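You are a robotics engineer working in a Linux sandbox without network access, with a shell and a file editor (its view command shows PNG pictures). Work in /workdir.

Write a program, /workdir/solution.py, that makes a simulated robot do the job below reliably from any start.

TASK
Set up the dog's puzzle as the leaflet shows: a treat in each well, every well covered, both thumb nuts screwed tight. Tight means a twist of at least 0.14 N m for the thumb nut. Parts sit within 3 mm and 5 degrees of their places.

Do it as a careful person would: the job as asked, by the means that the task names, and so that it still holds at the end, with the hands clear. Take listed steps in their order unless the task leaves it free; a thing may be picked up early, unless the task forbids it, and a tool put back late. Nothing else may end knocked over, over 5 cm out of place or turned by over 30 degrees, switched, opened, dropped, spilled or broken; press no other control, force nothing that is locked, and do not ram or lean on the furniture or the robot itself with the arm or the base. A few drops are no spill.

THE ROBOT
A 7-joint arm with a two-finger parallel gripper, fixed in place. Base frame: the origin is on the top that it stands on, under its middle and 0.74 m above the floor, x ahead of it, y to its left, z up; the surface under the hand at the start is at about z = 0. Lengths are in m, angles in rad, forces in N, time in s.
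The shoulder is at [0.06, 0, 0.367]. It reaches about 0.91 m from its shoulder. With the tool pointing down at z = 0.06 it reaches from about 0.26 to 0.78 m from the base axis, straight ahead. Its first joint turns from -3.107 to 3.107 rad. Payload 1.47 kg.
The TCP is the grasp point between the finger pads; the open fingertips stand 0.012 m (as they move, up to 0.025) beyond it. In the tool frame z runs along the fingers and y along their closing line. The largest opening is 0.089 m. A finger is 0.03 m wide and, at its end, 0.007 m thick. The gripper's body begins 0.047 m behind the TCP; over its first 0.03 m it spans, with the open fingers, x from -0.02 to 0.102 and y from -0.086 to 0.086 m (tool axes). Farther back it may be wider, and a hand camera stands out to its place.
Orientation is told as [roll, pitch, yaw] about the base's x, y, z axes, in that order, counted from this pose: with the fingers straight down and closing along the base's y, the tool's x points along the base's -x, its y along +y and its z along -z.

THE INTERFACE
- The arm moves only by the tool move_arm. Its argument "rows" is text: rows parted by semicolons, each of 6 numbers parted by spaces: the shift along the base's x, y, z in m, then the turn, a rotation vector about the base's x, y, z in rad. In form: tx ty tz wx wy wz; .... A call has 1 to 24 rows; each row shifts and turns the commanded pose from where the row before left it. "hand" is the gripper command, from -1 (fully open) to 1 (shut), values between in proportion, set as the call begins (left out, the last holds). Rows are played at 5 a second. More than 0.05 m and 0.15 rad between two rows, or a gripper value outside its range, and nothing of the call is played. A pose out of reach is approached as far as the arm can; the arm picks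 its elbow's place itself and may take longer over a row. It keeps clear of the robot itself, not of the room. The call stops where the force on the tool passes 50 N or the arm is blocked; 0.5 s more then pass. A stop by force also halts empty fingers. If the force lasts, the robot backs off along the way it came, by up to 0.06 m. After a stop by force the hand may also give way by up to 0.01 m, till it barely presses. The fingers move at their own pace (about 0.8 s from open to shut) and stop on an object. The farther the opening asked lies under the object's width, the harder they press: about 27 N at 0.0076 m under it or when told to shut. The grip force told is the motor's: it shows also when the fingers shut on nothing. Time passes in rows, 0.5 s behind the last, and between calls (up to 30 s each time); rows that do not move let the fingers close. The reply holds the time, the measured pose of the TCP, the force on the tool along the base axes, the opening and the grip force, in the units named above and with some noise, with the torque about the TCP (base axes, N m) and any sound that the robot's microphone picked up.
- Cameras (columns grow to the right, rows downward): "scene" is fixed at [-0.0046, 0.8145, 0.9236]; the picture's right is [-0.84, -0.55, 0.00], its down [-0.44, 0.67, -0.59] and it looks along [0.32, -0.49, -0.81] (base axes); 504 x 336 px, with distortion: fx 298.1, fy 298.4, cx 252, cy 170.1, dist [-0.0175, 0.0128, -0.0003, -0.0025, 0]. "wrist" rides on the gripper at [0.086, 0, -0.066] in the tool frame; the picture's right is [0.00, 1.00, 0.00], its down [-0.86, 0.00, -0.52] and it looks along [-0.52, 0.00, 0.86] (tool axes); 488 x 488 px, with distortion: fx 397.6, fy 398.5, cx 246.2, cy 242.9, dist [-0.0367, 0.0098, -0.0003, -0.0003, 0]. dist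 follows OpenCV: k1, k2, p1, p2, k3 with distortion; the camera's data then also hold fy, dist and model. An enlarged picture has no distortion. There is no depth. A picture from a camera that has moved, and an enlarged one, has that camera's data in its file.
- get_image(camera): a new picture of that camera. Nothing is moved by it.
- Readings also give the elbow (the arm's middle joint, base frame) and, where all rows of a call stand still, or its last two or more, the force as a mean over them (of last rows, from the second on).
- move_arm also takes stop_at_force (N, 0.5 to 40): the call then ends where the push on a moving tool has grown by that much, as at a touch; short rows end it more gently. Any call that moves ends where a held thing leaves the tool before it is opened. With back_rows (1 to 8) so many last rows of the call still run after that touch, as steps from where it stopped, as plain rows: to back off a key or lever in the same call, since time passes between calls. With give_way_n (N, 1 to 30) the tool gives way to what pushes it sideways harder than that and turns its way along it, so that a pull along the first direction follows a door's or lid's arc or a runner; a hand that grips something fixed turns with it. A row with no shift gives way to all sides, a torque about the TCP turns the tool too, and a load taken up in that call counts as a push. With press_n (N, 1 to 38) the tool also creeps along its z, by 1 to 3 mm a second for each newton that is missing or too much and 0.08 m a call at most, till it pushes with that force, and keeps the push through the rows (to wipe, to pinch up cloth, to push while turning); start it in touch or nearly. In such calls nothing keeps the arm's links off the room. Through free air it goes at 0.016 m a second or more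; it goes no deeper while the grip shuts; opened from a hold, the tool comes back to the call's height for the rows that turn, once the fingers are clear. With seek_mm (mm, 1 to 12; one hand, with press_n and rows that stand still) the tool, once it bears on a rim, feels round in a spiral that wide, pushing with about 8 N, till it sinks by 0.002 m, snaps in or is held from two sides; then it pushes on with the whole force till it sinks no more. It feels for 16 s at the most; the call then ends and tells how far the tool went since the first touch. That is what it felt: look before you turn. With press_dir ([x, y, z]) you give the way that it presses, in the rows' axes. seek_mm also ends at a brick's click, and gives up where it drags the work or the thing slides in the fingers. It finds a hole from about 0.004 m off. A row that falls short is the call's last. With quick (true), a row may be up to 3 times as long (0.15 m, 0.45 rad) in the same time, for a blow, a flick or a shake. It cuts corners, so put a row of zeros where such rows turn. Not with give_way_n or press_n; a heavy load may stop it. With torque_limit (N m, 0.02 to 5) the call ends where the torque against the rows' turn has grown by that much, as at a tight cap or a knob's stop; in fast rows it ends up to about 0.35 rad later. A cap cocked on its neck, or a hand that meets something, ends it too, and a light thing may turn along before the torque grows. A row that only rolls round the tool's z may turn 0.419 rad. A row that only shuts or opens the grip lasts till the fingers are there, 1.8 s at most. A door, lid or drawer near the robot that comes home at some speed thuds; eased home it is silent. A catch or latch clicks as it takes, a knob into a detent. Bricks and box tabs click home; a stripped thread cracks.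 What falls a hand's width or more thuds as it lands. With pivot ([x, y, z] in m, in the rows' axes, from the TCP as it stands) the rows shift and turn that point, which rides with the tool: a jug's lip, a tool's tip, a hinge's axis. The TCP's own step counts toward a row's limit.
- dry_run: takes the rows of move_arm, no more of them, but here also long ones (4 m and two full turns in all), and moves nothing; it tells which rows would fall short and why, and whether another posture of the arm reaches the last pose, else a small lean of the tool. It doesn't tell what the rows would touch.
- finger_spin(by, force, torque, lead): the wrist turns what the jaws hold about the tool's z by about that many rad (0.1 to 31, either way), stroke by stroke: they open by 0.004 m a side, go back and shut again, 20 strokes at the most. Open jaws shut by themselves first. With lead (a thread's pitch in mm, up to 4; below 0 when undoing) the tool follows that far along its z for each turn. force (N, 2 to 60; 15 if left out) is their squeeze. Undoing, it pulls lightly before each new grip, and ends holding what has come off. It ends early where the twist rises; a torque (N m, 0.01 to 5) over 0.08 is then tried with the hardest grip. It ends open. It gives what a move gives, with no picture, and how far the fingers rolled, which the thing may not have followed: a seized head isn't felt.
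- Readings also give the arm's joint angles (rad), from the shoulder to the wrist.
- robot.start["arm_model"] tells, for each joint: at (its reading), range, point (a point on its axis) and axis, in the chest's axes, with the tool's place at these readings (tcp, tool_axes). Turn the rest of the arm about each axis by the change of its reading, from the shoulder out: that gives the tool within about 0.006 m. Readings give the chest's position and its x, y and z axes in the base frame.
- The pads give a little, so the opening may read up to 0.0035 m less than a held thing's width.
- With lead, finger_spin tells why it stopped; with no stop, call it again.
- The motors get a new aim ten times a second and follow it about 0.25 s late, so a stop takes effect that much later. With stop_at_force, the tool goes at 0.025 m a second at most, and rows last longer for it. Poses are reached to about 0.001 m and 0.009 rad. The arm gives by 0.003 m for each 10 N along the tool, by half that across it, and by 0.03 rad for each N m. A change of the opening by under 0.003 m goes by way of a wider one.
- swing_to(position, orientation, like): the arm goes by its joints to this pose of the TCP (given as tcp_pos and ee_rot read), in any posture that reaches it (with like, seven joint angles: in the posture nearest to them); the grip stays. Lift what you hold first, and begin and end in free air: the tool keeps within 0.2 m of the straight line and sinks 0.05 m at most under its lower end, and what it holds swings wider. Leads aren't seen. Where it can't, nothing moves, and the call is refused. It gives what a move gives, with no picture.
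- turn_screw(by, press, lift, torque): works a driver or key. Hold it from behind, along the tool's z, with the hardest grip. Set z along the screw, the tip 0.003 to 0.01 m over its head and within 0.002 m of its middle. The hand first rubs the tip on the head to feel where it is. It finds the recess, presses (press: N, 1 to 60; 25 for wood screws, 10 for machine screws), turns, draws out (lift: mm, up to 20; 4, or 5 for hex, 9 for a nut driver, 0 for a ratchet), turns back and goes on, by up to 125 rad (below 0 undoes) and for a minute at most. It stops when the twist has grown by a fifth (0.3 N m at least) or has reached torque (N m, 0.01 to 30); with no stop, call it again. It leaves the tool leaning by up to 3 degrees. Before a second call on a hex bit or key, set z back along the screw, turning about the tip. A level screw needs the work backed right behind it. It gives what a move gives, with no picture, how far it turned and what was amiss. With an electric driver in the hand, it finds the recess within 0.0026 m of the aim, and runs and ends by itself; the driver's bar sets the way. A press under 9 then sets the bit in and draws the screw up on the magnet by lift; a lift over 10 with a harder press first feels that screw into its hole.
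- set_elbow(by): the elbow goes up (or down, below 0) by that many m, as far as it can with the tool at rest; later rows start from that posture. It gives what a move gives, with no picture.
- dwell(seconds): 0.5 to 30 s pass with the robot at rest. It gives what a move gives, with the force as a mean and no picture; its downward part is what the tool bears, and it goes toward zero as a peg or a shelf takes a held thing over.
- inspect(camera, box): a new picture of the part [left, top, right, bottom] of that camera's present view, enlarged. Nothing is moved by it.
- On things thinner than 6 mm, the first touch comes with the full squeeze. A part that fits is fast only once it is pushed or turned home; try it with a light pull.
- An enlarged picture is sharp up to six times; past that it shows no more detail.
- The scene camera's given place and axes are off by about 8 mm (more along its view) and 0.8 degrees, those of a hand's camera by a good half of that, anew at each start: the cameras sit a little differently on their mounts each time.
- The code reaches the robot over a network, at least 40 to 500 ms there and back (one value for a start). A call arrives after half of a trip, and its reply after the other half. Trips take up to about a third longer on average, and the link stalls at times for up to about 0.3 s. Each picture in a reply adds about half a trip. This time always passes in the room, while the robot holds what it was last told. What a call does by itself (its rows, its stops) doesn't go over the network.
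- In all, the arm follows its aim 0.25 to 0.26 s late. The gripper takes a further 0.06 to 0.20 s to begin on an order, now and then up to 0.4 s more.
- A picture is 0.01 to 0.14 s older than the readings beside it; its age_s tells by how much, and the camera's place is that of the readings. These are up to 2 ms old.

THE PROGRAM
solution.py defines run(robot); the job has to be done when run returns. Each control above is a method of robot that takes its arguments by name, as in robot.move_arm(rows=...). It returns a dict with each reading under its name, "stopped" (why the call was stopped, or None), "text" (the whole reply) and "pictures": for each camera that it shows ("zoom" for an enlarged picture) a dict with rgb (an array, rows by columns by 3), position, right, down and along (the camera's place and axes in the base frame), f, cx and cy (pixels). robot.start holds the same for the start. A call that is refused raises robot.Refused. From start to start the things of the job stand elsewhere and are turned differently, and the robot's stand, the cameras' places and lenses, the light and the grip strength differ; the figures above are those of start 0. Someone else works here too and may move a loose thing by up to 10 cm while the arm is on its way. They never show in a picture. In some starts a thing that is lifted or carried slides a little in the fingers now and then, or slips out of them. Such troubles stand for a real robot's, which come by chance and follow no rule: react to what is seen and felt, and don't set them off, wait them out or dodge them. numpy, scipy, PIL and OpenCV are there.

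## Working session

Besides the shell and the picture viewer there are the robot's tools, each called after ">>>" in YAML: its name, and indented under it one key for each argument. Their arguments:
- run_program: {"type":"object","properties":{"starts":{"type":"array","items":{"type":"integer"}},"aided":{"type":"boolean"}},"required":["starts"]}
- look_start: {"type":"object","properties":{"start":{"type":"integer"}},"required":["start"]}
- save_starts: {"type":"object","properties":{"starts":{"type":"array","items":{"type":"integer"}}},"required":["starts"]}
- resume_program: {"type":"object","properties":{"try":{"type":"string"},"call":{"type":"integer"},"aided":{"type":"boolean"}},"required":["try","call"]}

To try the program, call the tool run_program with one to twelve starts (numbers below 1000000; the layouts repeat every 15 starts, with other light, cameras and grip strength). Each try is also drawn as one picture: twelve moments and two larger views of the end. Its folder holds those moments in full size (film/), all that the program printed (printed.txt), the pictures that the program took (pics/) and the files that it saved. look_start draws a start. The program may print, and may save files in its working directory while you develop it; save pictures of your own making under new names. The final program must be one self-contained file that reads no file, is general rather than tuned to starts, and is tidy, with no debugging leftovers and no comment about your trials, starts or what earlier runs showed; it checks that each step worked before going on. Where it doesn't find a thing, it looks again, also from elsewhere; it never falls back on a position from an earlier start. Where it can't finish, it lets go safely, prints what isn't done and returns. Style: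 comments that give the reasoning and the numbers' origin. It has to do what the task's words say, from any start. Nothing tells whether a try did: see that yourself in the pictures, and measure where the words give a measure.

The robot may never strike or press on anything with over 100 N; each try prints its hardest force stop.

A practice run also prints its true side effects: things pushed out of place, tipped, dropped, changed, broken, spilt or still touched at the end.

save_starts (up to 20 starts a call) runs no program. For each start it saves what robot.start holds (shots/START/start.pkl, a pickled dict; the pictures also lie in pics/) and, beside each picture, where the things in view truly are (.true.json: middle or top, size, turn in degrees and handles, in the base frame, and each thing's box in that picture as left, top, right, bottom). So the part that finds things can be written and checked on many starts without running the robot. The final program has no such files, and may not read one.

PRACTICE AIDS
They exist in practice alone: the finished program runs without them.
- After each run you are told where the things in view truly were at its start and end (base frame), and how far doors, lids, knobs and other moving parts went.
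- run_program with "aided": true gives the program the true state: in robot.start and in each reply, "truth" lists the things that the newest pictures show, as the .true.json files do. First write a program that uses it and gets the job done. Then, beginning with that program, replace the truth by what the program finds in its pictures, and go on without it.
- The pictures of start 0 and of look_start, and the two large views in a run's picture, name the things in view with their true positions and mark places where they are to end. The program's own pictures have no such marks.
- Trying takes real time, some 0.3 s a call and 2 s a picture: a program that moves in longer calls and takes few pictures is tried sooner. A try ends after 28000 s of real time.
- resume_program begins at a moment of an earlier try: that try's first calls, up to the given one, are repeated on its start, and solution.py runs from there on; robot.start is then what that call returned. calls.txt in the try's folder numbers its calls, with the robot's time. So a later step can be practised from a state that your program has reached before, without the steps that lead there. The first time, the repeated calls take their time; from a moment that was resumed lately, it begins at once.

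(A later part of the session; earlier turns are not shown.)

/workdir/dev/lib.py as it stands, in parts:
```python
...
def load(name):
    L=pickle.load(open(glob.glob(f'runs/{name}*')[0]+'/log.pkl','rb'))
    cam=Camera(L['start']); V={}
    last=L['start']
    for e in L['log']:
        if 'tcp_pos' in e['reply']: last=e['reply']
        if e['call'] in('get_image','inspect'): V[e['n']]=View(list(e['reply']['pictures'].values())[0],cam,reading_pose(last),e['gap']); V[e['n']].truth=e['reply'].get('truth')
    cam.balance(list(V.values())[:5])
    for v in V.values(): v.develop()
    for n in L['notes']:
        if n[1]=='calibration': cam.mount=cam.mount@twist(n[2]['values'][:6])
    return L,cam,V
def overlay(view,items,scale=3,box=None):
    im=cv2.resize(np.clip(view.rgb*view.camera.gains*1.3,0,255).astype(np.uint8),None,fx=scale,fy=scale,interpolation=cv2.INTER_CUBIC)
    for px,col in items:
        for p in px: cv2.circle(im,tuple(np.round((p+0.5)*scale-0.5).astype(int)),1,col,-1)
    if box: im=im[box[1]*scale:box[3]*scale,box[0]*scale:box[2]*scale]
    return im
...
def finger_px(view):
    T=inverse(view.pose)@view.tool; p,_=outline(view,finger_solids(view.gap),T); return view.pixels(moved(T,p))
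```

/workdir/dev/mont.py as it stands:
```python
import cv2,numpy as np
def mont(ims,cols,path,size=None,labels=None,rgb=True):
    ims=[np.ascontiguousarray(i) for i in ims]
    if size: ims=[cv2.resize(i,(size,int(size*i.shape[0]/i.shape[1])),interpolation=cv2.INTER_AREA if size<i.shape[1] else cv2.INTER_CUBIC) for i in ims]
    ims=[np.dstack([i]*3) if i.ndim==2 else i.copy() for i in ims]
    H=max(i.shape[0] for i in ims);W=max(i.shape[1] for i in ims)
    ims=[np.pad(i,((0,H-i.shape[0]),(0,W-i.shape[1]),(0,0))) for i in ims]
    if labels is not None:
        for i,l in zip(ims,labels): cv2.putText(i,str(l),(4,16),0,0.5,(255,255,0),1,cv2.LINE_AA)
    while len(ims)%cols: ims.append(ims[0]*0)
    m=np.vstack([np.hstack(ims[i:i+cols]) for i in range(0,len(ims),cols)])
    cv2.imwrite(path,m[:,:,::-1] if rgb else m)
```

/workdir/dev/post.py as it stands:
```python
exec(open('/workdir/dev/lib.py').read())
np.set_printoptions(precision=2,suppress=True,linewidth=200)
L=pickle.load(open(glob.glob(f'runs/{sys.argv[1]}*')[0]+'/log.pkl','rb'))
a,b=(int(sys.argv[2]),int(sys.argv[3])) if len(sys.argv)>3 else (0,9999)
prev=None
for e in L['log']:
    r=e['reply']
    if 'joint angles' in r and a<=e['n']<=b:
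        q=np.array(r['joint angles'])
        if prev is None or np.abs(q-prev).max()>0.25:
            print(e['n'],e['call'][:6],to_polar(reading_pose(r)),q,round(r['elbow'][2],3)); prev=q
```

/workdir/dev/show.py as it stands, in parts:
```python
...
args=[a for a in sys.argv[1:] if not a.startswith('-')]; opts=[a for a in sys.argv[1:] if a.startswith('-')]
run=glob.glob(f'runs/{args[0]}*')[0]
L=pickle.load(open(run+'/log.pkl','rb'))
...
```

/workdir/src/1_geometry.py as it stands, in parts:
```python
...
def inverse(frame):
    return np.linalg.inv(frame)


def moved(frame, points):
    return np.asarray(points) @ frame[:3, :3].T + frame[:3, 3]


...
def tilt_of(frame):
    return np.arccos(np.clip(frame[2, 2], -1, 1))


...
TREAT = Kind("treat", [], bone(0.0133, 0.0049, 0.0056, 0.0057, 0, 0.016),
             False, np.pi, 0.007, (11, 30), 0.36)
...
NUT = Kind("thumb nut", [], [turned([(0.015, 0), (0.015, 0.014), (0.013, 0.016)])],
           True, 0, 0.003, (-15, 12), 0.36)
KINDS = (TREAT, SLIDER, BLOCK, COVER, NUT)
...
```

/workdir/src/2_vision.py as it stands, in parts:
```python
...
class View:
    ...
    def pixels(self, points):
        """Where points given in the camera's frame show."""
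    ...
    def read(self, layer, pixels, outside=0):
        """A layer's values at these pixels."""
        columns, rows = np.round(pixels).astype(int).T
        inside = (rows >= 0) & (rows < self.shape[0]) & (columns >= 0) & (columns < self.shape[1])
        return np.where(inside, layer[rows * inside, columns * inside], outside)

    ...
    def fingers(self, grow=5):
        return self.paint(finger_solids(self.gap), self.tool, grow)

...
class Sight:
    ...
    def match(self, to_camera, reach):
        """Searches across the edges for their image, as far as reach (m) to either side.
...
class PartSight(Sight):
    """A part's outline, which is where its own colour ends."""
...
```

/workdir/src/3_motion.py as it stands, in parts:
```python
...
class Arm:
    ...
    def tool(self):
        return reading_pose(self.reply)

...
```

>>> run_program:
  starts: [1,11,12,5]
  aided: true

```text
start 1: the program ran to its end; ended at 1492 s after 680 calls; force stops 0; side effects: none; picture: runs/022_start1/film.png
truly, at the start (base frame, m): puzzle board middle [0.333, -0.163, 0.025], turned 141.0 degrees; bone treat middle [0.38, 0.111, 0.008], turned 154.0 degrees; bone treat middle [0.239, 0.201, 0.012], turned 124.0 degrees; bone treat middle [0.185, 0.284, 0.008], turned 175.0 degrees; bone treat middle [0.537, 0.022, 0.008], turned 175.0 degrees; bone treat middle [0.474, -0.019, 0.008], turned 96.0 degrees; puzzle slider middle [0.645, -0.361, 0.014], turned -60.0 degrees; swing cover middle [0.598, -0.504, 0.015], turned -161.0 degrees; puzzle slider middle [0.547, -0.261, 0.014], turned 32.0 degrees; swing cover middle [0.639, -0.186, 0.015], turned 148.0 degrees; bone block middle [0.774, -0.293, 0.016], turned 70.0 degrees; thumb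 nut middle [0.465, 0.068, 0.008], turned -168.0 degrees; thumb nut middle [0.352, 0.249, 0.008], turned 124.0 degrees; dog puzzle leaflet middle [0.644, 0.137, 0.133], turned -45.0 degrees; treat tray middle [0.222, 0.12, 0.005], turned -43.0 degrees
truly, at the end (base frame, m): puzzle board middle [0.333, -0.163, 0.025], turned 141.0 degrees; puzzle slider middle [0.308, -0.087, 0.046], turned -39.0 degrees; swing cover middle [0.357, -0.237, 0.047], turned 141.0 degrees; puzzle slider middle [0.414, -0.174, 0.046], turned -39.0 degrees; swing cover middle [0.257, -0.155, 0.047], turned -38.0 degrees; bone block middle [0.361, -0.131, 0.048], turned -39.0 degrees; thumb nut middle [0.388, -0.262, 0.049], turned 77.0 degrees; thumb nut middle [0.274, -0.362, 0.008], turned 41.0 degrees
405 setback no grip was found to fit the thumb nut in
459 setback no grip was found to fit the thumb nut in
514 setback no grip was found to fit the thumb nut in
569 setback no grip was found to fit the thumb nut in
625 setback no grip was found to fit the thumb nut in
680 setback no grip was found to fit the thumb nut in
Traceback (most recent call last):
  File "solution.py", line 1705, in run
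    try: _real_run(_Spy(robot))
         ~~~~~~~~~^^^^^^^^^^^^^
  File "solution.py", line 1684, in run
    Job(robot).do()
    ~~~~~~~~~~~~~^^
  File "solution.py", line 1662, in do
    raise Stuck(f"the {slot.name} could not be fitted")
<run_path>.Stuck: the right thumb nut could not be fitted

start 11: the program ran to its end; ended at 1124 s after 434 calls; force stops 0; side effects: none; picture: runs/022_start11/film.png
truly, at the start (base frame, m): puzzle board middle [0.436, 0.342, 0.025], turned 92.0 degrees; bone treat middle [0.093, 0.458, 0.008], turned 26.0 degrees; bone treat middle [0.127, 0.229, 0.012], turned 171.0 degrees; bone treat middle [0.27, 0.131, 0.008], turned 146.0 degrees; bone treat middle [0.274, 0.324, 0.008], turned -179.0 degrees; bone treat middle [0.284, 0.396, 0.008], turned 147.0 degrees; puzzle slider middle [0.595, 0.085, 0.014], turned 71.0 degrees; swing cover middle [0.738, 0.161, 0.015], turned -154.0 degrees; puzzle slider middle [0.624, 0.302, 0.014], turned 98.0 degrees; swing cover middle [0.729, 0.452, 0.015], turned -163.0 degrees; bone block middle [0.582, 0.43, 0.016], turned 75.0 degrees; thumb nut middle [-0.06, 0.365, 0.008], turned 126.0 degrees; thumb nut middle [0.155, 0.439, 0.008], turned 105.0 degrees; treat tray middle [0.104, 0.251, 0.005], turned 12.0 degrees; dog puzzle leaflet middle [0.377, 0.605, 0.133], turned -2.0 degrees
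truly, at the end (base frame, m): puzzle board middle [0.435, 0.342, 0.025], turned 92.0 degrees; puzzle slider middle [0.476, 0.411, 0.046], turned 92.0 degrees; swing cover middle [0.392, 0.405, 0.047], turned -88.0 degrees; puzzle slider middle [0.48, 0.277, 0.046], turned 92.0 degrees; swing cover middle [0.395, 0.275, 0.047], turned 91.0 degrees; bone block middle [0.477, 0.343, 0.048], turned 92.0 degrees; thumb nut middle [0.39, 0.446, 0.049], turned -36.0 degrees; thumb nut middle [0.396, 0.236, 0.049], turned -31.0 degrees; dog puzzle leaflet middle [0.377, 0.605, 0.133], turned -2.0 degrees

start 12: the program ran to its end; ended at 838 s after 469 calls; force stops 0; side effects: dogpuzzle slider2 is still touched; picture: runs/022_start12/film.png
truly, at the start (base frame, m): puzzle board middle [0.443, -0.145, 0.025], turned 41.0 degrees; bone treat middle [0.294, 0.033, 0.012], turned 116.0 degrees; bone treat middle [0.368, 0.084, 0.008], turned 170.0 degrees; bone treat middle [0.176, -0.159, 0.008], turned 180.0 degrees; bone treat middle [0.291, -0.303, 0.008], turned 143.0 degrees; bone treat middle [0.179, 0.119, 0.008], turned -46.0 degrees; puzzle slider middle [0.496, -0.389, 0.014], turned 51.0 degrees; swing cover middle [0.572, -0.53, 0.015], turned -87.0 degrees; puzzle slider middle [0.605, -0.352, 0.014], turned 15.0 degrees; swing cover middle [0.755, -0.322, 0.015], turned 15.0 degrees; bone block middle [0.641, -0.189, 0.016], turned -165.0 degrees; thumb nut middle [0.419, 0.032, 0.008], turned -15.0 degrees; thumb nut middle [0.362, 0.162, 0.008], turned -52.0 degrees; dog puzzle leaflet middle [0.617, 0.056, 0.133], turned -45.0 degrees; treat tray middle [0.251, -0.032, 0.005], turned -45.0 degrees
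truly, at the end (base frame, m): puzzle board middle [0.443, -0.145, 0.025], turned 41.0 degrees; bone treat middle [0.421, -0.222, 0.017], turned -139.0 degrees; bone treat middle [0.386, -0.139, 0.017], turned -139.0 degrees; bone treat middle [0.522, -0.131, 0.017], turned -138.0 degrees; bone treat middle [0.444, -0.087, 0.017], turned -139.0 degrees; puzzle slider middle [0.437, -0.208, 0.046], turned 41.0 degrees; swing cover middle [0.572, -0.53, 0.015], turned -87.0 degrees; puzzle slider middle [0.471, -0.178, 0.058], turned 41.0 degrees; swing cover middle [0.755, -0.322, 0.015], turned 15.0 degrees; bone block middle [0.641, -0.189, 0.016], turned -165.0 degrees; dog puzzle leaflet middle [0.617, 0.056, 0.133], turned -45.0 degrees; treat tray middle [0.251, -0.032, 0.005], turned -45.0 degrees
257 setback the right slider does not go into the channel
300 setback the right slider does not go into the channel
344 setback the right slider does not go into the channel
387 setback the right slider does not go into the channel
428 setback the right slider does not go into the channel
469 setback the right slider does not go into the channel
Traceback (most recent call last):
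  File "solution.py", line 1705, in run
    try: _real_run(_Spy(robot))
         ~~~~~~~~~^^^^^^^^^^^^^
  File "solution.py", line 1684, in run
    Job(robot).do()
    ~~~~~~~~~~~~~^^
  File "solution.py", line 1662, in do
    raise Stuck(f"the {slot.name} could not be fitted")
<run_path>.Stuck: the right slider could not be fitted

start 5: the program ran to its end; ended at 785 s after 459 calls; force stops 0; side effects: dogpuzzle slider1 is still touched; picture: runs/022_start5/film.png
truly, at the start (base frame, m): puzzle board middle [0.224, -0.267, 0.025], turned -167.0 degrees; bone treat middle [0.397, 0.136, 0.008], turned -110.0 degrees; bone treat middle [0.295, 0.092, 0.008], turned 9.0 degrees; bone treat middle [0.314, -0.001, 0.012], turned -95.0 degrees; bone treat middle [0.479, -0.131, 0.008], turned -11.0 degrees; puzzle slider middle [0.246, -0.504, 0.014], turned -60.0 degrees; swing cover middle [0.182, -0.774, 0.015], turned 140.0 degrees; puzzle slider middle [0.442, -0.229, 0.014], turned 26.0 degrees; swing cover middle [0.498, -0.631, 0.015], turned 30.0 degrees; bone block middle [0.385, -0.457, 0.016], turned -50.0 degrees; thumb nut middle [0.494, 0.05, 0.008], turned -98.0 degrees; thumb nut middle [0.489, 0.172, 0.008], turned 136.0 degrees; dog puzzle leaflet middle [0.624, -0.25, 0.133], turned -90.0 degrees; treat tray middle [0.305, -0.05, 0.005], turned -90.0 degrees
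truly, at the end (base frame, m): puzzle board middle [0.224, -0.267, 0.025], turned -167.0 degrees; bone treat middle [0.149, -0.241, 0.017], turned -167.0 degrees; bone treat middle [0.196, -0.317, 0.017], turned 12.0 degrees; bone treat middle [0.215, -0.224, 0.017], turned 13.0 degrees; bone treat middle [0.281, -0.21, 0.017], turned -168.0 degrees; bone treat middle [0.268, -0.299, 0.017], turned -167.0 degrees; puzzle slider middle [0.215, -0.224, 0.089], turned 13.0 degrees; swing cover middle [0.182, -0.774, 0.015], turned 140.0 degrees; puzzle slider middle [0.252, -0.217, 0.046], turned 13.0 degrees; swing cover middle [0.498, -0.631, 0.015], turned 30.0 degrees; bone block middle [0.385, -0.457, 0.016], turned -50.0 degrees; thumb nut middle [0.494, 0.05, 0.008], turned -98.0 degrees; treat tray middle [0.305, -0.05, 0.005], turned -90.0 degrees; dog puzzle leaflet middle [0.624, -0.25, 0.133], turned -90.0 degrees
50 setback the treat cannot be reached
62 setback the treat cannot be reached
185 setback the arm fell short
346 setback the slider met something over the board
370 setback the slider met something over the board
392 setback the slider met something over the board
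414 setback the slider met something over the board
437 setback the slider met something over the board
459 setback the slider met something over the board
Traceback (most recent call last):
  File "solution.py", line 1705, in run
    try: _real_run(_Spy(robot))
         ~~~~~~~~~^^^^^^^^^^^^^
  File "solution.py", line 1684, in run
    Job(robot).do()
    ~~~~~~~~~~~~~^^
  File "solution.py", line 1662, in do
    raise Stuck(f"the {slot.name} could not be fitted")
<run_path>.Stuck: the right slider could not be fitted
```

```bash
cd /workdir && ls -la --time-style=full-iso runs/022*/log.pkl && python3 dev/show.py 022_start12 150 258 -k=held,lowered,slid,fitted,setback,closed | cut -c1-170; echo; python3 dev/show.py 022_start5 270 347 -k=held,lowered,slid,fitted,setback,closed | cut -c1-170; echo;  python3 dev/show.py 022_start5 183 185 -c | cut -c1-250
```

```text
-rw-r--r-- 1 agent agent 93545804 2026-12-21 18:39:51.198694546 +0000 runs/022_start1/log.pkl
-rw-r--r-- 1 agent agent 59964029 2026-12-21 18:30:39.982694546 +0000 runs/022_start11/log.pkl
-rw-r--r-- 1 agent agent 73625806 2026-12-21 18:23:20.398694546 +0000 runs/022_start12/log.pkl
-rw-r--r-- 1 agent agent 72082951 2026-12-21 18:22:22.602694546 +0000 runs/022_start5/log.pkl
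150 held treat [-1.   0.1 32.1][  0.    1.1 179.9] s0.79/m0.73 [-0.6  0.  32.1][   0.     0.3 -179.9]
152 held treat [-1.1  0.2 32.2][   0.     0.7 -180. ] s0.88/m0.68 [-1.   0.1 32.1][  0.    1.1 179.9]
157 fitted treat in the back left well [ 0.8 -0.4 -0. ][ 0.  -0.  -0.1] s0.89/m0.52
168 closed 0.0365 0.0378 28 [0.4 0.1 0]
173 held treat [12.6 -0.  30.6][-29.    0.1 -89.8] s0.57/m1.1 [10.3  0.  30.6][-25.6   0.1 -89.8]
186 closed 0.0199 0.021 27.6 [0.3 -0.1 0.1]
191 held treat [ 0.9  0.1 31.9][  -0.1    1.  -180. ] s0.53/m1.11 [ 0.6  0.  31.9][ -0.1  -0.1 179.9]
193 held treat [ 1.2  0.2 32. ][  -0.1   -1.2 -179.7] s0.78/m0.87 [ 0.9  0.1 31.9][  -0.1    1.  -180. ]
198 fitted treat in the back right well [-0.7  0.6 -0. ][ 0.  -0.  -0.4] s0.93/m0.47
208 closed 0.0238 0.024 27.9 [-0.1 0.1 -0.7]
212 held slider [-0.1  0.1 37.9][ -1.4  -0.2 -90. ] s0.99/m0.37 [-0.5  0.  37.8][ -0.   -0.2 -89.9]
214 held slider [ 0.1  0.1 37.9][ -2.1  -0.2 -89.9] s0.99/m0.36 [-0.1  0.1 37.9][ -1.4  -0.2 -90. ]
216 lowered [-0.  -0.6  1.2] [-1.2 1 -0.2] stopped in row 15: the force on the tool changed by as much as was ask
219 slid [15.7 14.2  0. ] [-1.5 -0.1 0] stopped in row 18: the force on the tool changed by as much as was ask
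222 fitted left slider [ 1.7  0.  -0. ][-0.   0.   0.8] s0.34/m1.39
232 closed 0.0235 0.02395 28 [0.3 -0.3 0.2]
236 held slider [-0.5  0.5 37.2][   0.8    0.6 -119.6] s0.84/m0.59 [ 0.   0.  37.2][  -0.2    0.  -119.8]
238 held slider [-0.1  0.  37.2][   0.4    0.4 -119.8] s0.83/m0.52 [-0.5  0.5 37.2][   0.8    0.6 -119.6]
240 lowered [ 0.7 -0.4 10.9] [0.7 0.2 0.8] stopped in row 4: the force on the tool changed by as much as was aske
244 held slider [-0.5  0.5 37.2][   0.7    0.6 -119.6] s0.84/m0.61 [-0.1  0.  37.2][   0.4    0.4 -119.8]
246 held slider [-0.1  0.  37.2][   0.3    0.4 -119.7] s0.89/m0.45 [-0.5  0.5 37.2][   0.7    0.6 -119.6]
248 lowered [ 0.5 -0.1  6.4] [0.4 0.3 0.4] stopped in row 10: the force on the tool changed by as much as was ask
252 held slider [-0.6  0.5 37.2][   1.     0.8 -119.7] s0.83/m0.6 [-0.1  0.  37.2][   0.3    0.4 -119.7]
254 held slider [-0.2  0.1 37.1][   0.5    0.6 -119.8] s0.92/m0.45 [-0.6  0.5 37.2][   1.     0.8 -119.7]
256 lowered [-0.1  0.4  6.3] [0.2 -0.5 1.1] stopped in row 10: the force on the tool changed by as much as was ask
257 setback the right slider does not go into the channel

277 closed 0.0197 0.021 26.2 [0.8 -0.4 0.7]
281 held treat [15.8  0.1 29.2][ 0.1 36.   0.3] s0.65/m0.89 [12.5  0.  29.1][ 0.1 34.5  0.1]
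295 closed 0.0201 0.021 25.7 [0.2 1 0.9]
301 held treat [-0.4  0.1 32.4][-0.   0.7  0.1] s0.76/m0.86 [ 0.   0.  32.3][0.  0.2 0.1]
303 held treat [-0.5  0.  32.4][0.  1.3 0.2] s0.74/m0.79 [-0.4  0.1 32.4][-0.   0.7  0.1]
308 fitted treat in the back right well [-0.5  0.  -0. ][-0.  -0.  -1.1] s0.86/m0.52
317 closed 0.0237 0.02395 26.1 [-0.6 0.5 -0.6]
321 held slider [-1.2  0.4 38.1][   0.7    0.4 -119.8] s0.92/m0.48 [-0.8  0.  38. ][   0.2    0.1 -119.9]
323 held slider [-0.9 -0.2 38.1][   0.4    0.3 -120. ] s0.92/m0.37 [-1.2  0.4 38.1][   0.7    0.4 -119.8]
325 lowered [-0.1 -0.1  0.8] [-0.5 1.1 0.1] stopped in row 15: the force on the tool changed by as much as was ask
328 slid [-28.   -7.1  -0.2] [0.2 1 -0.1] stopped in row 14: the force on the tool changed by as much as was ask
331 fitted left slider [-1.6  0.3 -0. ][  0.    0.  -10.1] s0.19/m1.73
340 closed 0.0226 0.024 26.5 [-0.7 0.1 0.2]
344 held slider [-0.7 -0.  37.7][-0.2 -0.2 44.9] s0.99/m0.24 [-0.5  0.  37.7][-0.1 -0.1 44.9]
346 setback the slider met something over the board

185 setback the arm fell short
183 dry_run ['travel', 'pick', 'fetch'] {'rows': 24} every row is in reach   
184 move_arm ['travel', 'pick', 'fetch'] {'rows': 24, 'hand': 0.16666666666666674} [ 363.1 -131.6  129.7] [0.1, 0.8, 0.1] 0.0371 
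185 move_arm ['travel', 'pick', 'fetch'] {'rows': 21} [171.5 -68.9 117.1] [0.7, 0.6, -0.2] 0.0371 
```

```bash
cd /workdir && python3 dev/show.py 022_start11 -k=elbow,veto | cut -c1-200 | head -40; python3 dev/show.py 022_start11 -k=spin,sweep | cut -c1-120 | head -18
```

```text
25 elbow [ 0.3  0.4  0.6  1.9 -0.6  1.1  2.2] [ 0.6  0.3  0.2  1.9 -0.4  1.1  2.1] [-0.5  0.3  0.1] None
35 elbow [-0.   0.6  0.8  2.1 -0.5  0.6 -0.6] [ 0.3  0.5  0.4  2.1 -0.2  0.6 -0.8] [-0.2  0.2  0.3] None
39 elbow [-0.2  0.7  0.8  1.8 -0.   1.1 -2. ] [ 0.   0.6  0.5  1.8  0.2  1.1 -2.1] [0.3 0.6 0.1] None
43 elbow [ 0.7 -0.7  0.8  3.   0.9  0.8 -1.6] [ 1.1 -0.5  0.3  3.   0.5  0.6 -1.4] [ 0.6  0.1 -0.6] None
62 elbow [ 0.3 -0.1 -0.1  2.8 -0.6  0.1  0.8] [ 0.3 -0.1 -0.1  2.8 -0.6  0.1  0.8] [-0.4  0.8 -0.6] None
102 elbow [ 0.   0.7  0.7  1.9 -0.7  0.8 -0.5] [ 0.4  0.6  0.3  1.9 -0.2  0.6 -0.7] [-1.1 -0.4 -0.8] None
106 elbow [ 0.1 -0.1  0.9  2.7  0.8  0.5 -1.7] [ 0.1 -0.1  0.9  2.7  0.8  0.5 -1.7] [-0.2  1.  -1. ] None
129 elbow [-0.3  0.4  1.2  2.5 -0.1  0.3 -0.9] [ 0.1  0.2  0.9  2.5  0.4  0.4 -1.3] [0.9 0.2 1.4] None
150 elbow [ 0.4  0.2  1.   2.5  0.3  0.4 -1.3] [ 0.4  0.2  1.   2.5  0.3  0.4 -1.3] [-0.3  0.3 -1.2] None
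305 elbow [ 0.7  0.1  0.6  2.6  0.1  0.1 -0.3] [ 0.7  0.1  0.6  2.6  0.1  0.1 -0.3] [ 0.   0.7 -0.1] None
370 elbow [ 1.  -0.2  0.9  2.7  1.   0.3 -1.4] [ 1.  -0.2  0.9  2.7  1.   0.3 -1.4] [0.4 0.  0.1] None
312 sweep 1.4 2.8
320 spin 2.793 2 -1.407 [1.1 0.6 9.1] None
323 spin 2.793 2 -1.406 [-0.4  0.6  6.2] None
326 spin 2.793 2 -1.4 [-0.5  0.   5.4] None
329 spin 2.793 2 -1.41 [-0.2  0.3  4.9] None
332 spin 2.793 2 -1.403 [-0.3  0.   4. ] None
335 spin 2.793 2 -1.406 [ 0.2 -0.3  3.4] None
338 spin 2.793 2 -1.401 [-0.1  0.   2.9] None
341 spin 2.793 2 -1.403 [-0.4  0.3  2.3] None
344 spin 2.793 2 -1.409 [-0.6  0.5  2.1] None
347 spin 2.793 2 -1.401 [-0.4  0.2  1.8] None
350 spin 2.793 2 -1.404 [-0.1 -0.4  1. ] None
353 spin 2.793 2 -1.406 [ 0.1 -0.3  0.1] None
356 spin 2.793 2 -1.401 [-0.4  0.1 -0.2] None
359 spin 2.793 2 -1.406 [ 0.  -0.3 -0.6] None
362 spin 1.117 3 0.004468 [ 0.  -0.2 -1. ] the twist at the wrist rose to the torque asked for
377 sweep 1.4 2.8
386 spin 2.793 2 -1.405 [-1.1 -0.7  8.8] None
```

```bash
cd /workdir && nproc && python3 dev/show.py 022_start5 36 300 -k=grip,setback,veto,measure,elbow | cut -c1-150 | head -70; python3 dev/post.py 022_start5 165 290
```

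```text
2
38 elbow [ 0.1 -0.4 -1.5  2.6  0.   0.9 -2.1] [-0.  -0.2 -1.4  2.5  0.3  0.9 -2.3] [-0.2  0.7  0.1] None
41 measure treat [158.8 -58.6  -0. ][ -0.  -0. 147.] [s0.98/m0.34]
42 elbow [-0.1 -0.3 -1.4  2.8 -0.1  1.1 -2.7] [-0.6 -0.1 -0.8  2.8  0.2  1.2 -2.9] [-0.1  0.2  0.1] None
50 setback the treat cannot be reached
54 measure treat [158.  -59.4  -0. ][ -0.    0.  147.5] [s0.88/m0.49]
62 setback the treat cannot be reached
65 measure treat [314.3  -0.9   4. ][-0.  0. 85.] [s0.87/m0.56]
66 elbow [ 0.3 -0.6 -0.6  3.   0.   0.6 -1.5] [ 0.2 -0.5 -0.5  3.   0.2  0.6 -1.6] [0.4 0.3 0.4] None
68 grip treat [-0.  -0.  32.2][180.   0.  -0.] True
69 measure treat [314.1  -1.    4. ][-0.   0.  85.3] [s0.81/m0.68]
84 elbow [ 0.1  0.  -0.8  2.8  0.1  0.3 -1.1] [ 0.1  0.  -0.8  2.8  0.1  0.3 -1.1] [ 1.1 -0.8  1. ] None
87 measure treat [295.   91.8  -0. ][-0.   0.   8.9] [s1.0/m0.38]
88 elbow [ 0.6 -0.7 -0.7  3.1 -0.2  0.5 -1.2] [ 0.4 -0.6 -0.4  3.1  0.3  0.5 -1.5] [0.  0.  0.4] None
90 grip treat [-0.  -0.  32.2][180.   0.  -0.] True
91 measure treat [294.9  91.9  -0. ][-0.   0.   8.9] [s0.98/m0.39]
96 elbow [ 1.8 -0.5 -1.8  2.9 -1.4  0.5  1.1] [ 2.1 -0.2 -2.   2.9 -1.   0.2  0.9] [-0.4  0.3 -0. ] None
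96 veto [-973.7  273.1   57.6 1215.4   -2.    -2. ]
108 elbow [ 0.3 -0.5 -1.7  2.9 -1.1  0.5 -0.5] [ 0.2 -0.2 -1.4  3.  -0.4  0.2 -1. ] [-0.4  0.  -0.1] None
111 measure treat [397.5 135.8   0. ][-0.  -0.  71.2] [s0.97/m0.38]
112 elbow [ 1.5 -0.3 -1.4  2.7  0.   0.5 -1.4] [ 1.1 -0.1 -0.8  2.7  0.5  0.5 -1.8] [-0.   0.5 -0.6] None
114 grip treat [-0.  -0.  32.2][180.   0.  -0.] True
115 measure treat [397.  135.4   0. ][ 0.   0.  70.7] [s0.98/m0.44]
120 elbow [ 1.1  0.4 -0.6  2.6  0.7  0.3 -1.3] [ 1.   0.3 -0.5  2.6  0.5  0.3 -1.2] [-0.4  0.   0.5] None
132 elbow [-0.  -0.3 -1.4  2.9 -0.9  0.4 -0.8] [-0.8 -0.1 -0.4  3.  -0.2  0.3 -1.3] [0.1 0.8 0.1] None
135 measure treat [ 479.3 -131.    -0. ][  0.   -0.  169.8] [s0.97/m0.41]
138 grip treat [-0.  -0.  31.4][180.   0.  90.] False
139 measure treat [ 479.3 -131.    -0. ][  0.   -0.  169.7] [s0.94/m0.43]
144 elbow [ 0.4  0.5 -0.6  2.3  0.7  0.5  0.9] [ 0.   0.4 -0.3  2.3  0.3  0.4  1.2] [-0.1 -0.5 -0.4] None
153 elbow [-1.1  0.2 -0.6  2.7  0.6  0.2 -0.7] [-1.1  0.2 -0.6  2.7  0.6  0.2 -0.7] [ 0.7  1.1 -0.2] None
156 measure treat [ -13.6 -312.4   -0. ][ 0.  -0.   0.4] [s1.0/m0.27]
157 elbow [-1.4 -0.4 -0.6  3.  -0.5  0.1  0. ] [-1.7 -0.4 -0.1  3.1  0.3  0.1 -0.5] [ 0.3  0.2 -0. ] None
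159 grip treat [-0.  -0.  32.2][180.   0. 180.] True
160 measure treat [ -13.4 -312.6    0. ][ 0.  -0.   0.4] [s1.0/m0.32]
176 elbow [-2.   0.4  1.   2.5 -0.9  0.6 -0.5] [-1.7  0.3  0.7  2.6 -0.6  0.5 -0.7] [-1.   0.3 -0.2] None
180 measure treat [158.7 -59.7  -0. ][  0.    0.  147.3] [s0.97/m0.41]
181 elbow [-0.8 -0.9  1.5  2.8  0.5  1.3  2.2] [-0.4 -0.3  0.9  2.9 -0.1  1.1  2.8] [0.5 0.2 0.3] None
185 setback the arm fell short
205 elbow [-0.1 -0.8  0.6  2.4  0.5  1.3 -0.5] [ 0.3 -0.7  0.4  2.4  0.3  1.1 -0.2] [ 1.2 -0.3  0.4] None
212 elbow [ 0.9 -0.8  0.6  2.4  0.6  1.3 -0.5] [ 1.5 -0.6  0.2  2.4  0.2  1.1 -0.1] [-0.1 -0.  -0.9] None
237 elbow [-0.9 -1.  -0.8  2.6 -1.2  0.7  0.8] [-0.9 -1.  -0.8  2.6 -1.2  0.7  0.8] [0.2 0.7 0.3] None
241 elbow [-0.8 -1.  -0.6  2.3 -0.8  1.2  0.6] [-0.8 -1.  -0.6  2.3 -0.8  1.2  0.6] [-0.2  0.3 -0.5] None
245 elbow [-0.6 -0.9 -0.5  2.4 -0.6  1.1  0.5] [-0.8 -0.8 -0.3  2.4 -0.4  1.   0.3] [ 1.2 -0.4 -0.2] None
267 measure treat [158.4 -58.8  -0. ][ -0.    0.  147.1] [s0.95/m0.33]
273 grip treat [-6.8 -0.  32.2][180.   34.4 180. ] False
274 measure treat [158.2 -58.5  -0. ][  0.    0.  147.2] [s0.96/m0.42]
286 elbow [-1.1  0.7 -0.7  2.1  0.4  1.1 -0.4] [-1.3  0.6 -0.4  2.1  0.2  1.1 -0.3] [ 0.2 -0.5 -0.9] None
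289 measure treat [ -12.5 -311.2    0. ][-0.   0.  89.8] [s0.98/m0.31]
291 grip treat [-0.  -0.  32.2][180.   0. 180.] True
292 measure treat [ -12.7 -311.1   -0. ][-0.  0. 90.] [s0.99/m0.31]
297 elbow [-1.   0.2 -0.6  2.7  0.6  0.2 -0.7] [-1.7  0.2 -0.1  2.8  0.1  0.2 -0.3] [-0.7 -0.2 -0.3] None
166 move_a [-1.33  0.35  0.12  0.07  0.    0.  ] [-2.47  0.14  1.09  2.69 -0.31  0.4   0.16] 0.655
167 move_a [-0.95  0.37  0.11  1.19 -0.    0.  ] [-2.18  0.42  1.11  2.57 -0.83  0.52 -0.58] 0.624
172 move_a [-0.95  0.37  0.06  1.19 -0.11  0.  ] [-1.86  0.56  0.83  2.48 -1.09  0.58 -0.33] 0.597
176 set_el [-0.95  0.37  0.1   1.18 -0.11  0.  ] [-1.67  0.26  0.7   2.56 -0.6   0.5  -0.67] 0.638
178 move_a [-0.21  0.34  0.15 -1.53  0.58 -0.01] [-1.49 -0.77  1.72  2.65  0.38  0.63  1.59] 0.575
179 move_a [-0.03  0.14  0.16 -2.21  0.75 -0.  ] [-0.84 -0.9   1.53  2.84  0.53  1.25  2.15] 0.552
181 set_el [-0.03  0.14  0.16 -2.22  0.75  0.  ] [-0.39 -0.25  0.88  2.87 -0.14  1.12  2.77] 0.657
184 move_a [-0.41  0.33  0.13 -0.6  -0.14 -0.  ] [-0.79  0.04  0.34  2.65  0.12  0.57  0.46] 0.657
185 move_a [-0.55  0.13  0.12 -0.02 -0.45  0.  ] [-0.85 -0.28  0.34  3.03  0.14  0.83 -0.09] 0.66
187 move_a [-1.8   0.36  0.42  0.    0.25  0.  ] [-1.67 -0.62 -0.1   2.4  -0.08  1.11  0.07] 0.637
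191 move_a [-1.29  0.36  0.42  0.    0.25  0.  ] [-1.41 -0.61  0.09  2.39  0.07  1.11 -0.06] 0.637
194 move_a [-0.77  0.36  0.42  0.    0.25  0.  ] [-1.11 -0.64  0.26  2.39  0.2   1.13 -0.18] 0.632
197 move_a [-0.25  0.36  0.42 -0.    0.25  0.  ] [-0.84 -0.69  0.44  2.38  0.35  1.17 -0.3 ] 0.62
200 move_a [ 0.26  0.36  0.42 -0.    0.25  0.  ] [-0.54 -0.76  0.58  2.37  0.49  1.23 -0.43] 0.609
203 move_a [ 0.77  0.36  0.42 -0.    0.25 -0.  ] [-0.1  -0.8   0.62  2.36  0.54  1.26 -0.47] 0.602
205 set_el [ 0.77  0.36  0.42 -0.    0.25 -0.  ] [ 0.3  -0.66  0.35  2.38  0.28  1.15 -0.24] 0.629
207 move_a [ 1.29  0.36  0.42 -0.    0.25 -0.  ] [ 0.6  -0.72  0.5   2.38  0.42  1.2  -0.36] 0.616
210 move_a [ 1.8   0.36  0.42 -0.    0.25 -0.  ] [ 0.9  -0.81  0.63  2.36  0.56  1.27 -0.48] 0.602
212 set_el [ 1.8   0.36  0.42  0.    0.25 -0.  ] [ 1.54 -0.63  0.2   2.4   0.15  1.12 -0.14] 0.636
214 move_a [1.8  0.42 0.42 0.01 0.8  0.01] [ 1.64 -0.72  0.18  2.74  0.32  0.32 -0.24] 0.625
217 move_a [ 1.29  0.42  0.42 -0.    0.8   0.  ] [ 1.18 -0.71  0.12  2.75  0.21  0.31 -0.15] 0.624
220 move_a [ 0.77  0.42  0.42  0.    0.8  -0.01] [ 0.73 -0.7   0.04  2.74  0.09  0.3  -0.07] 0.625
223 move_a [0.26 0.42 0.42 0.   0.8  0.  ] [ 0.29 -0.71 -0.04  2.75 -0.07  0.3   0.04] 0.624
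226 move_a [-0.26  0.42  0.42  0.    0.8  -0.  ] [-0.17 -0.71 -0.11  2.75 -0.18  0.3   0.12] 0.621
229 move_a [-0.77  0.42  0.42 -0.    0.8  -0.  ] [-0.62 -0.71 -0.17  2.74 -0.29  0.32  0.21] 0.621
232 move_a [-1.29  0.42  0.42  0.    0.8  -0.  ] [-0.96 -0.74 -0.35  2.72 -0.59  0.36  0.43] 0.616
235 move_a [-1.8   0.42  0.42 -0.    0.81 -0.  ] [-0.91 -1.   -0.76  2.65 -1.21  0.75  0.84] 0.554
239 move_a [-1.8   0.39  0.5   0.    0.58 -0.  ] [-0.81 -0.97 -0.58  2.34 -0.8   1.19  0.62] 0.569
243 move_a [-1.28  0.39  0.5  -0.    0.58 -0.  ] [-0.55 -0.86 -0.47  2.36 -0.61  1.05  0.48] 0.594
245 set_el [-1.28  0.39  0.5  -0.    0.58 -0.  ] [-0.81 -0.78 -0.32  2.38 -0.39  0.96  0.31] 0.613
247 move_a [-0.77  0.39  0.5  -0.    0.58 -0.  ] [-0.5  -0.75 -0.19  2.39 -0.23  0.93  0.18] 0.616
250 move_a [-0.26  0.39  0.5   0.    0.58  0.  ] [-0.18 -0.74 -0.05  2.4  -0.07  0.9   0.05] 0.62
253 move_a [0.26 0.39 0.5  0.01 0.58 0.  ] [ 0.14 -0.73  0.08  2.39  0.1   0.9  -0.08] 0.621
256 move_a [0.77 0.39 0.5  0.   0.58 0.  ] [ 0.46 -0.75  0.22  2.38  0.26  0.93 -0.2 ] 0.618
259 move_a [ 1.29  0.39  0.5  -0.    0.58  0.  ] [ 0.78 -0.79  0.34  2.38  0.42  0.97 -0.33] 0.611
262 move_a [1.8  0.39 0.5  0.   0.58 0.  ] [ 1.2  -0.82  0.4   2.37  0.5   1.   -0.39] 0.602
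265 move_a [-0.    0.25  0.23 -0.   -0.06 -0.  ] [ 0.06 -0.64 -0.07  2.88 -0.04  0.97  0.04] 0.633
266 move_a [-0.55  0.2   0.15  0.   -0.24  0.  ] [-0.3  -0.39 -0.3   2.96 -0.16  0.8   0.11] 0.657
273 move_a [-0.54  0.14  0.07 -0.03 -0.6   0.  ] [-0.23  0.15 -0.3   2.87  0.1   0.73 -0.06] 0.647
280 move_a [-1.8   0.32  0.08  0.22 -0.6  -0.  ] [-1.01  0.64 -0.72  2.2   0.34  1.09 -0.44] 0.581
286 set_el [-1.78  0.34  0.07  0.21 -0.63  0.  ] [-1.3   0.61 -0.43  2.12  0.16  1.09 -0.28] 0.582
288 move_a [-1.81  0.31  0.17  0.22  0.35 -0.  ] [-1.49 -0.38 -0.55  3.06 -0.46  0.11  0.01] 0.656
```

```bash
cd /workdir && for s in 1 11 12 5; do echo == $s; python3 dev/show.py 022_start$s/ -k=fitted 2>/dev/null || python3 dev/show.py "022_start$s" -k=fitted; done 2>&1 | sed 's/treat in the//' | cut -c1-120 | head -60
```

```text
== 1
67 fitted  front left well [ 0.  -0.2 -0. ][ 0.   0.  -0.2] s0.77/m0.66
90 fitted  front middle well [ 1.6 -0.4 -0. ][-0.   0.   0.7] s0.82/m0.58
113 fitted  front right well [ 0.4  0.3 -0. ][-0.   0.   0.8] s0.91/m0.42
157 fitted  back left well [ 0.8 -0.4 -0. ][ 0.  -0.  -0.1] s0.89/m0.52
198 fitted  back right well [-0.7  0.6 -0. ][ 0.  -0.  -0.4] s0.93/m0.47
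222 fitted left slider [ 1.7  0.  -0. ][-0.   0.   0.8] s0.34/m1.39
== 11
79 fitted  front left well [0.7 0.1 0. ][0.  0.  0.3] s0.85/m0.57
101 fitted  front middle well [-0.5 -0.1 -0. ][-0.   0.  -0.2] s0.9/m0.48
125 fitted  front right well [ 0.6  0.  -0. ][0.  0.  0.2] s0.9/m0.46
146 fitted  back left well [ 0.3  0.2 -0. ][ 0.  -0.   0.1] s0.89/m0.5
168 fitted  back right well [-1.4  0.1 -0. ][0.  0.  0.3] s0.89/m0.47
199 fitted left slider [-1.4  0.   0. ][-0. -0. -0.] s1.0/m0.23
222 fitted right slider [ 0.2 -0.  -0. ][-0.  -0.  -0.3] s1.0/m0.11
242 fitted bone block [ 0.1 -0.  -0. ][-0.  -0.  -0.5] s1.0/m0.04
281 fitted left swing cover [-0.6 -0.   0. ][-0.  -0.  -0.6] s0.99/m0.48
301 fitted right swing cover [-0.3 -0.4  0. ][0.  0.  0.6] s0.96/m0.45
365 fitted left thumb nut [ 0.7 -0.8  0.8][ 0.  0. -0.] s0.97/m0.49
431 fitted right thumb nut [ 2.  -0.3  0.9][ 0.  0. -0.] s1.0/m0.33
== 12
67 fitted  front left well [ 0.  -0.2 -0. ][ 0.   0.  -0.2] s0.77/m0.66
90 fitted  front middle well [ 1.6 -0.4 -0. ][-0.   0.   0.7] s0.82/m0.58
113 fitted  front right well [ 0.4  0.3 -0. ][-0.   0.   0.8] s0.91/m0.42
157 fitted  back left well [ 0.8 -0.4 -0. ][ 0.  -0.  -0.1] s0.89/m0.52
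198 fitted  back right well [-0.7  0.6 -0. ][ 0.  -0.  -0.4] s0.93/m0.47
222 fitted left slider [ 1.7  0.  -0. ][-0.   0.   0.8] s0.34/m1.39
== 5
83 fitted  front left well [-0.5  0.7 -0. ][ 0.  -0.  -0.7] s0.84/m0.57
107 fitted  front middle well [-0.4 -0.9 -0. ][-0.   0.  -0.4] s0.83/m0.61
131 fitted  front right well [ 0. -0.  0.][ 0.  -0.  -0.3] s0.9/m0.5
175 fitted  back left well [ 4.6 -0.7 -0. ][-0.   0.  -0.9] s0.69/m0.86
308 fitted  back right well [-0.5  0.  -0. ][-0.  -0.  -1.1] s0.86/m0.52
331 fitted left slider [-1.6  0.3 -0. ][  0.    0.  -10.1] s0.19/m1.73
```

```bash
cd /workdir && sed -i "s#run=glob.glob(f'runs/{args\[0\]}\*')\[0\]#run=sorted(glob.glob(f'runs/{args[0]}*'),key=len)[0]#" dev/show.py && sed -i "s#glob.glob(f'runs/{name}\*')\[0\]#sorted(glob.glob(f'runs/{name}*'),key=len)[0]#" dev/lib.py && sed -i "s#glob.glob(f'runs/{sys.argv\[1\]}\*')\[0\]#sorted(glob.glob(f'runs/{sys.argv[1]}*'),key=len)[0]#" dev/post.py && cat > dev/t_held.py <<'EOF'
"""held fits vs truth"""
exec(open('/workdir/dev/lib.py').read())
KN={k.name:k for k in KINDS}
TN={'treat':'bone treat','slider':'puzzle slider','bone block':'bone block','swing cover':'swing cover','thumb nut':'thumb nut'}
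def cases(name):
    L,cam,V=load(name)
    for n in L['notes']:
        if n[1]=='held':
            v=V[n[0]]; kind=KN[n[2]]
            mid=(kind.corners.min(axis=0)+kind.corners.max(axis=0))/2
            T=[t for t in v.truth or [] if t['name']==TN[n[2]]]
            c=moved(v.tool@n[3],mid)
            t=min(T,key=lambda t:np.linalg.norm(c-t['centre']),default=None)
            if t and np.linalg.norm(c-t['centre'])>0.03: t=None
            yield n,v,kind,mid,t
if __name__=='__main__':
  for name in sys.argv[1:]:
    print('==',name)
    for n,v,kind,mid,t in cases(name):
        if t:
            e=lambda P:1000*(moved(P,mid)-moved(inverse(v.tool),t['centre']))
            print(n[0],kind.name[:6],'prior',e(n[5]),'fit',e(n[3]),'tilt',t['tilt'],round(np.degrees(tilt_of(v.tool@n[5])),1),round(np.degrees(tilt_of(v.tool@n[3])),1),n[4]['share'])
        else: print(n[0],kind.name,'no truth')
EOF
python3 dev/t_held.py 022_start5 022_start11 | cut -c1-130
```

```text
== 022_start5
76 treat prior [-0.5  0.   0.3] fit [-0.8  0.1  0.4] tilt 0 0.2 0.6 0.72
78 treat prior [-0.2 -0.2 -0.2] fit [-0.3 -0.1 -0.2] tilt 1 0.2 0.2 0.72
100 treat prior [ 0.3  0.4 -1.2] fit [ 0.6  0.3 -1.1] tilt 0 0.2 0.6 0.69
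102 treat prior [ 0.6 -0.5 -0.5] fit [ 0.1 -0.4 -0.5] tilt 1 0.1 3.8 0.74
124 treat prior [-0.2  0.3 -0.2] fit [-0.5  0.4 -0.1] tilt 0 0.2 0.6 0.82
126 treat prior [ 0.3  1.3 -0.4] fit [ 0.2  1.3 -0.4] tilt 0 0.2 0.6 0.79
148 treat prior [-1.  -0.3  0.4] fit [-1.2 -0.3  0.5] tilt 0 0.1 0.6 0.71
168 treat prior [ 0.5 -0.1 -1.2] fit [ 1.  -0.  -1.1] tilt 0 0.3 1.1 0.57
170 treat prior [ 0.3  0.5 -4.3] fit [ 2.   0.4 -4.2] tilt 1 0.0 5.1 0.53
281 treat prior [-1.7  0.2 -1.4] fit [ 1.4  0.3 -1.2] tilt 1 0.2 1.4 0.65
301 treat prior [ 0.3 -0.  -0. ] fit [-0.2  0.1  0.1] tilt 0 0.1 0.5 0.76
303 treat prior [-0.2  0.5  0.7] fit [-0.3  0.4  0.7] tilt 0 0.1 0.6 0.74
321 slider prior [-0.4  0.1  0.3] fit [-0.7  0.5  0.4] tilt 0 0.2 0.8 0.92
323 slider prior [-0.9  0.5  0.4] fit [-0.6 -0.1  0.4] tilt 1 0.0 0.3 0.92
344 slider prior [ 0.  -0.  -0.3] fit [-0.1 -0.1 -0.3] tilt 0 0.0 0.2 0.99
349 slider prior [-0.7 -0.  -0.1] fit [-0.7 -0.2 -0.1] tilt 2 0.1 1.8 0.97
368 slider prior [-1.1  0.1  0.1] fit [-1.1  0.5  0.3] tilt 0 0.1 0.3 0.88
373 slider prior [-0.5  0.1  0.4] fit [-0.5 -0.3  0.6] tilt 2 0.2 1.1 0.91
390 slider prior [-0.5 -0.4 -0.2] fit [-0.4 -0.5 -0. ] tilt 0 0.4 0.8 0.8
395 slider prior [-0.1  0.6  1.2] fit [-0.6 -0.1  1.2] tilt 2 0.2 1.4 0.98
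412 slider prior [-0.5  0.4 -0.3] fit [-0.5  0.4 -0.2] tilt 0 0.1 0.3 0.86
417 slider prior [0.2 0.6 0.6] fit [-0.3  0.1  0.7] tilt 2 0.1 1.0 0.97
435 slider prior [-0.   0.3 -0.2] fit [ 0.1  0.3 -0.1] tilt 0 0.1 0.2 0.86
440 slider prior [-0.1  0.2  0.1] fit [-0.4  0.   0.2] tilt 1 0.1 0.8 0.98
457 slider prior [0.2 0.1 0.3] fit [-0.1  0.1  0.4] tilt 0 0.1 0.4 0.81
== 022_start11
54 treat prior [-0.2 -0.5 -0. ] fit [-0.8 -0.7  0.3] tilt 0 0.1 3.5 0.39
72 treat prior [-0.4  0.2  0.3] fit [-0.9  0.2  0.4] tilt 0 0.2 0.5 0.84
74 treat prior [-0.5 -0.1  0.2] fit [-0.7 -0.1  0.2] tilt 1 0.3 0.8 0.83
94 treat prior [-0.2 -0.4  0.1] fit [-0.5 -0.3  0.1] tilt 0 0.2 1.2 0.66
96 treat prior [-0.5  0.  -0.5] fit [-0.6  0.2 -0.5] tilt 1 0.2 1.0 0.56
118 treat prior [-1.2 -0.4 -0.3] fit [-1.6 -0.5 -0.3] tilt 0 0.1 1.6 0.74
120 treat prior [-0.3  0.1 -0.1] fit [-0.3  0.1 -0.1] tilt 1 0.3 0.9 0.57
139 treat prior [-0.2  0.   0.2] fit [-0.7  0.   0.2] tilt 0 0.2 0.1 0.78
141 treat prior [-1.2  0.4 -0.4] fit [-1.4  0.5 -0.3] tilt 0 0.1 0.6 0.79
161 treat prior [ 0.2 -0.3 -1.7] fit [ 0.6 -0.4 -1.6] tilt 0 0.1 1.2 0.59
163 treat prior [-0.3  0.5 -1.2] fit [-0.2  0.5 -1.2] tilt 1 0.4 2.4 0.69
181 slider prior [-0.5 -0.4  0.4] fit [-0.6 -0.   0.4] tilt 0 0.2 0.9 0.99
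183 slider prior [-0.2  0.1  0.3] fit [ 0.1 -0.5  0.2] tilt 1 0.1 0.4 0.97
189 slider prior [-0.5 -0.6 -0.4] fit [-0.8 -0.1 -0.3] tilt 1 0.1 0.2 0.95
191 slider prior [-1.5  0.3  0.8] fit [-1.2 -0.2  0.8] tilt 1 0.1 0.3 0.93
212 slider prior [-0.7  0.1 -0.3] fit [-1.   0.4 -0.3] tilt 0 0.1 1.0 0.9
214 slider prior [-1.3  0.6 -0. ] fit [-1.   0.1 -0.1] tilt 1 0.3 0.3 0.88
235 bone b prior [-0.5 -0.4  0.2] fit [-0.7 -0.4  0.1] tilt 0 0.2 0.2 0.98
237 bone b prior [-0.6  0.3 -0.4] fit [-0.5  0.2 -0.6] tilt 0 0.2 0.3 0.97
256 swing  prior [-0.4  0.   0. ] fit [-0.3  0.1 -0.4] tilt 0 0.2 0.9 1.0
274 swing  prior [ 0.1 -0.2 -0.1] fit [-0.1 -0.1  0. ] tilt 0 0.3 1.0 0.84
276 swing  prior [-0.3 -1.  -0.5] fit [-0.2 -1.  -0.6] tilt 1 0.2 0.2 0.93
294 swing  prior [-0.  -0.   0.8] fit [-0.3  0.   0.5] tilt 0 0.3 0.5 0.96
296 swing  prior [-0.4 -0.   0.4] fit [-0.3 -0.   0.4] tilt 1 0.2 0.3 0.95
315 thumb  prior [ 0.2  0.5 -0.3] fit [ 0.1  0.4 -0.3] tilt 0 0.2 0.5 1.0
317 thumb  prior [0.4 0.2 0.2] fit [0.4 0.2 0.2] tilt 0 0.1 0.3 0.87
381 thumb  prior [ 0.4  0.5 -0.1] fit [ 0.1  0.5 -0.1] tilt 0 0.1 0.2 0.71
383 thumb  prior [-0.4 -0.1  0.1] fit [-0.4 -0.1  0.1] tilt 0 0.2 0.4 0.51
```

```bash
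cd /workdir && cat > dev/v_held.py <<'EOF'
exec(open('/workdir/dev/t_held.py').read().split("if __name__")[0])
ims=[];lab=[]
for arg in sys.argv[1:]:
    name,ns=arg.split(':'); ns=[int(x) for x in ns.split(',')]
    for n,v,kind,mid,t in cases(name):
        if n[0] in ns:
            P=n[5].copy(); 
            if t: P[:3,3]+=moved(inverse(v.tool),t['centre'])-moved(P,mid)
            s=PartSight(v,v.fingers(4),kind); T=inverse(v.camera.mount)@P
            pts,found,nor,clear=s.match(T,0.0025)
            c=v.pixels(moved(T,[mid]))[0].astype(int); h=75 if kind in(TREAT,NUT) else 150
            ims.append(overlay(v,[(v.pixels(moved(T,pts)),(0,255,0)),(found[clear],(255,0,255)),(finger_px(v),(0,160,255))],scale=3,box=(max(0,c[0]-h),max(0,c[1]-h),c[0]+h,c[1]+h))); lab.append(n[0])
mont(ims,3,'my/show.png',size=450,labels=lab)
EOF
python3 dev/v_held.py 022_start11:54,96,161 022_start5:168,170,102
```

```text
(no output)
```

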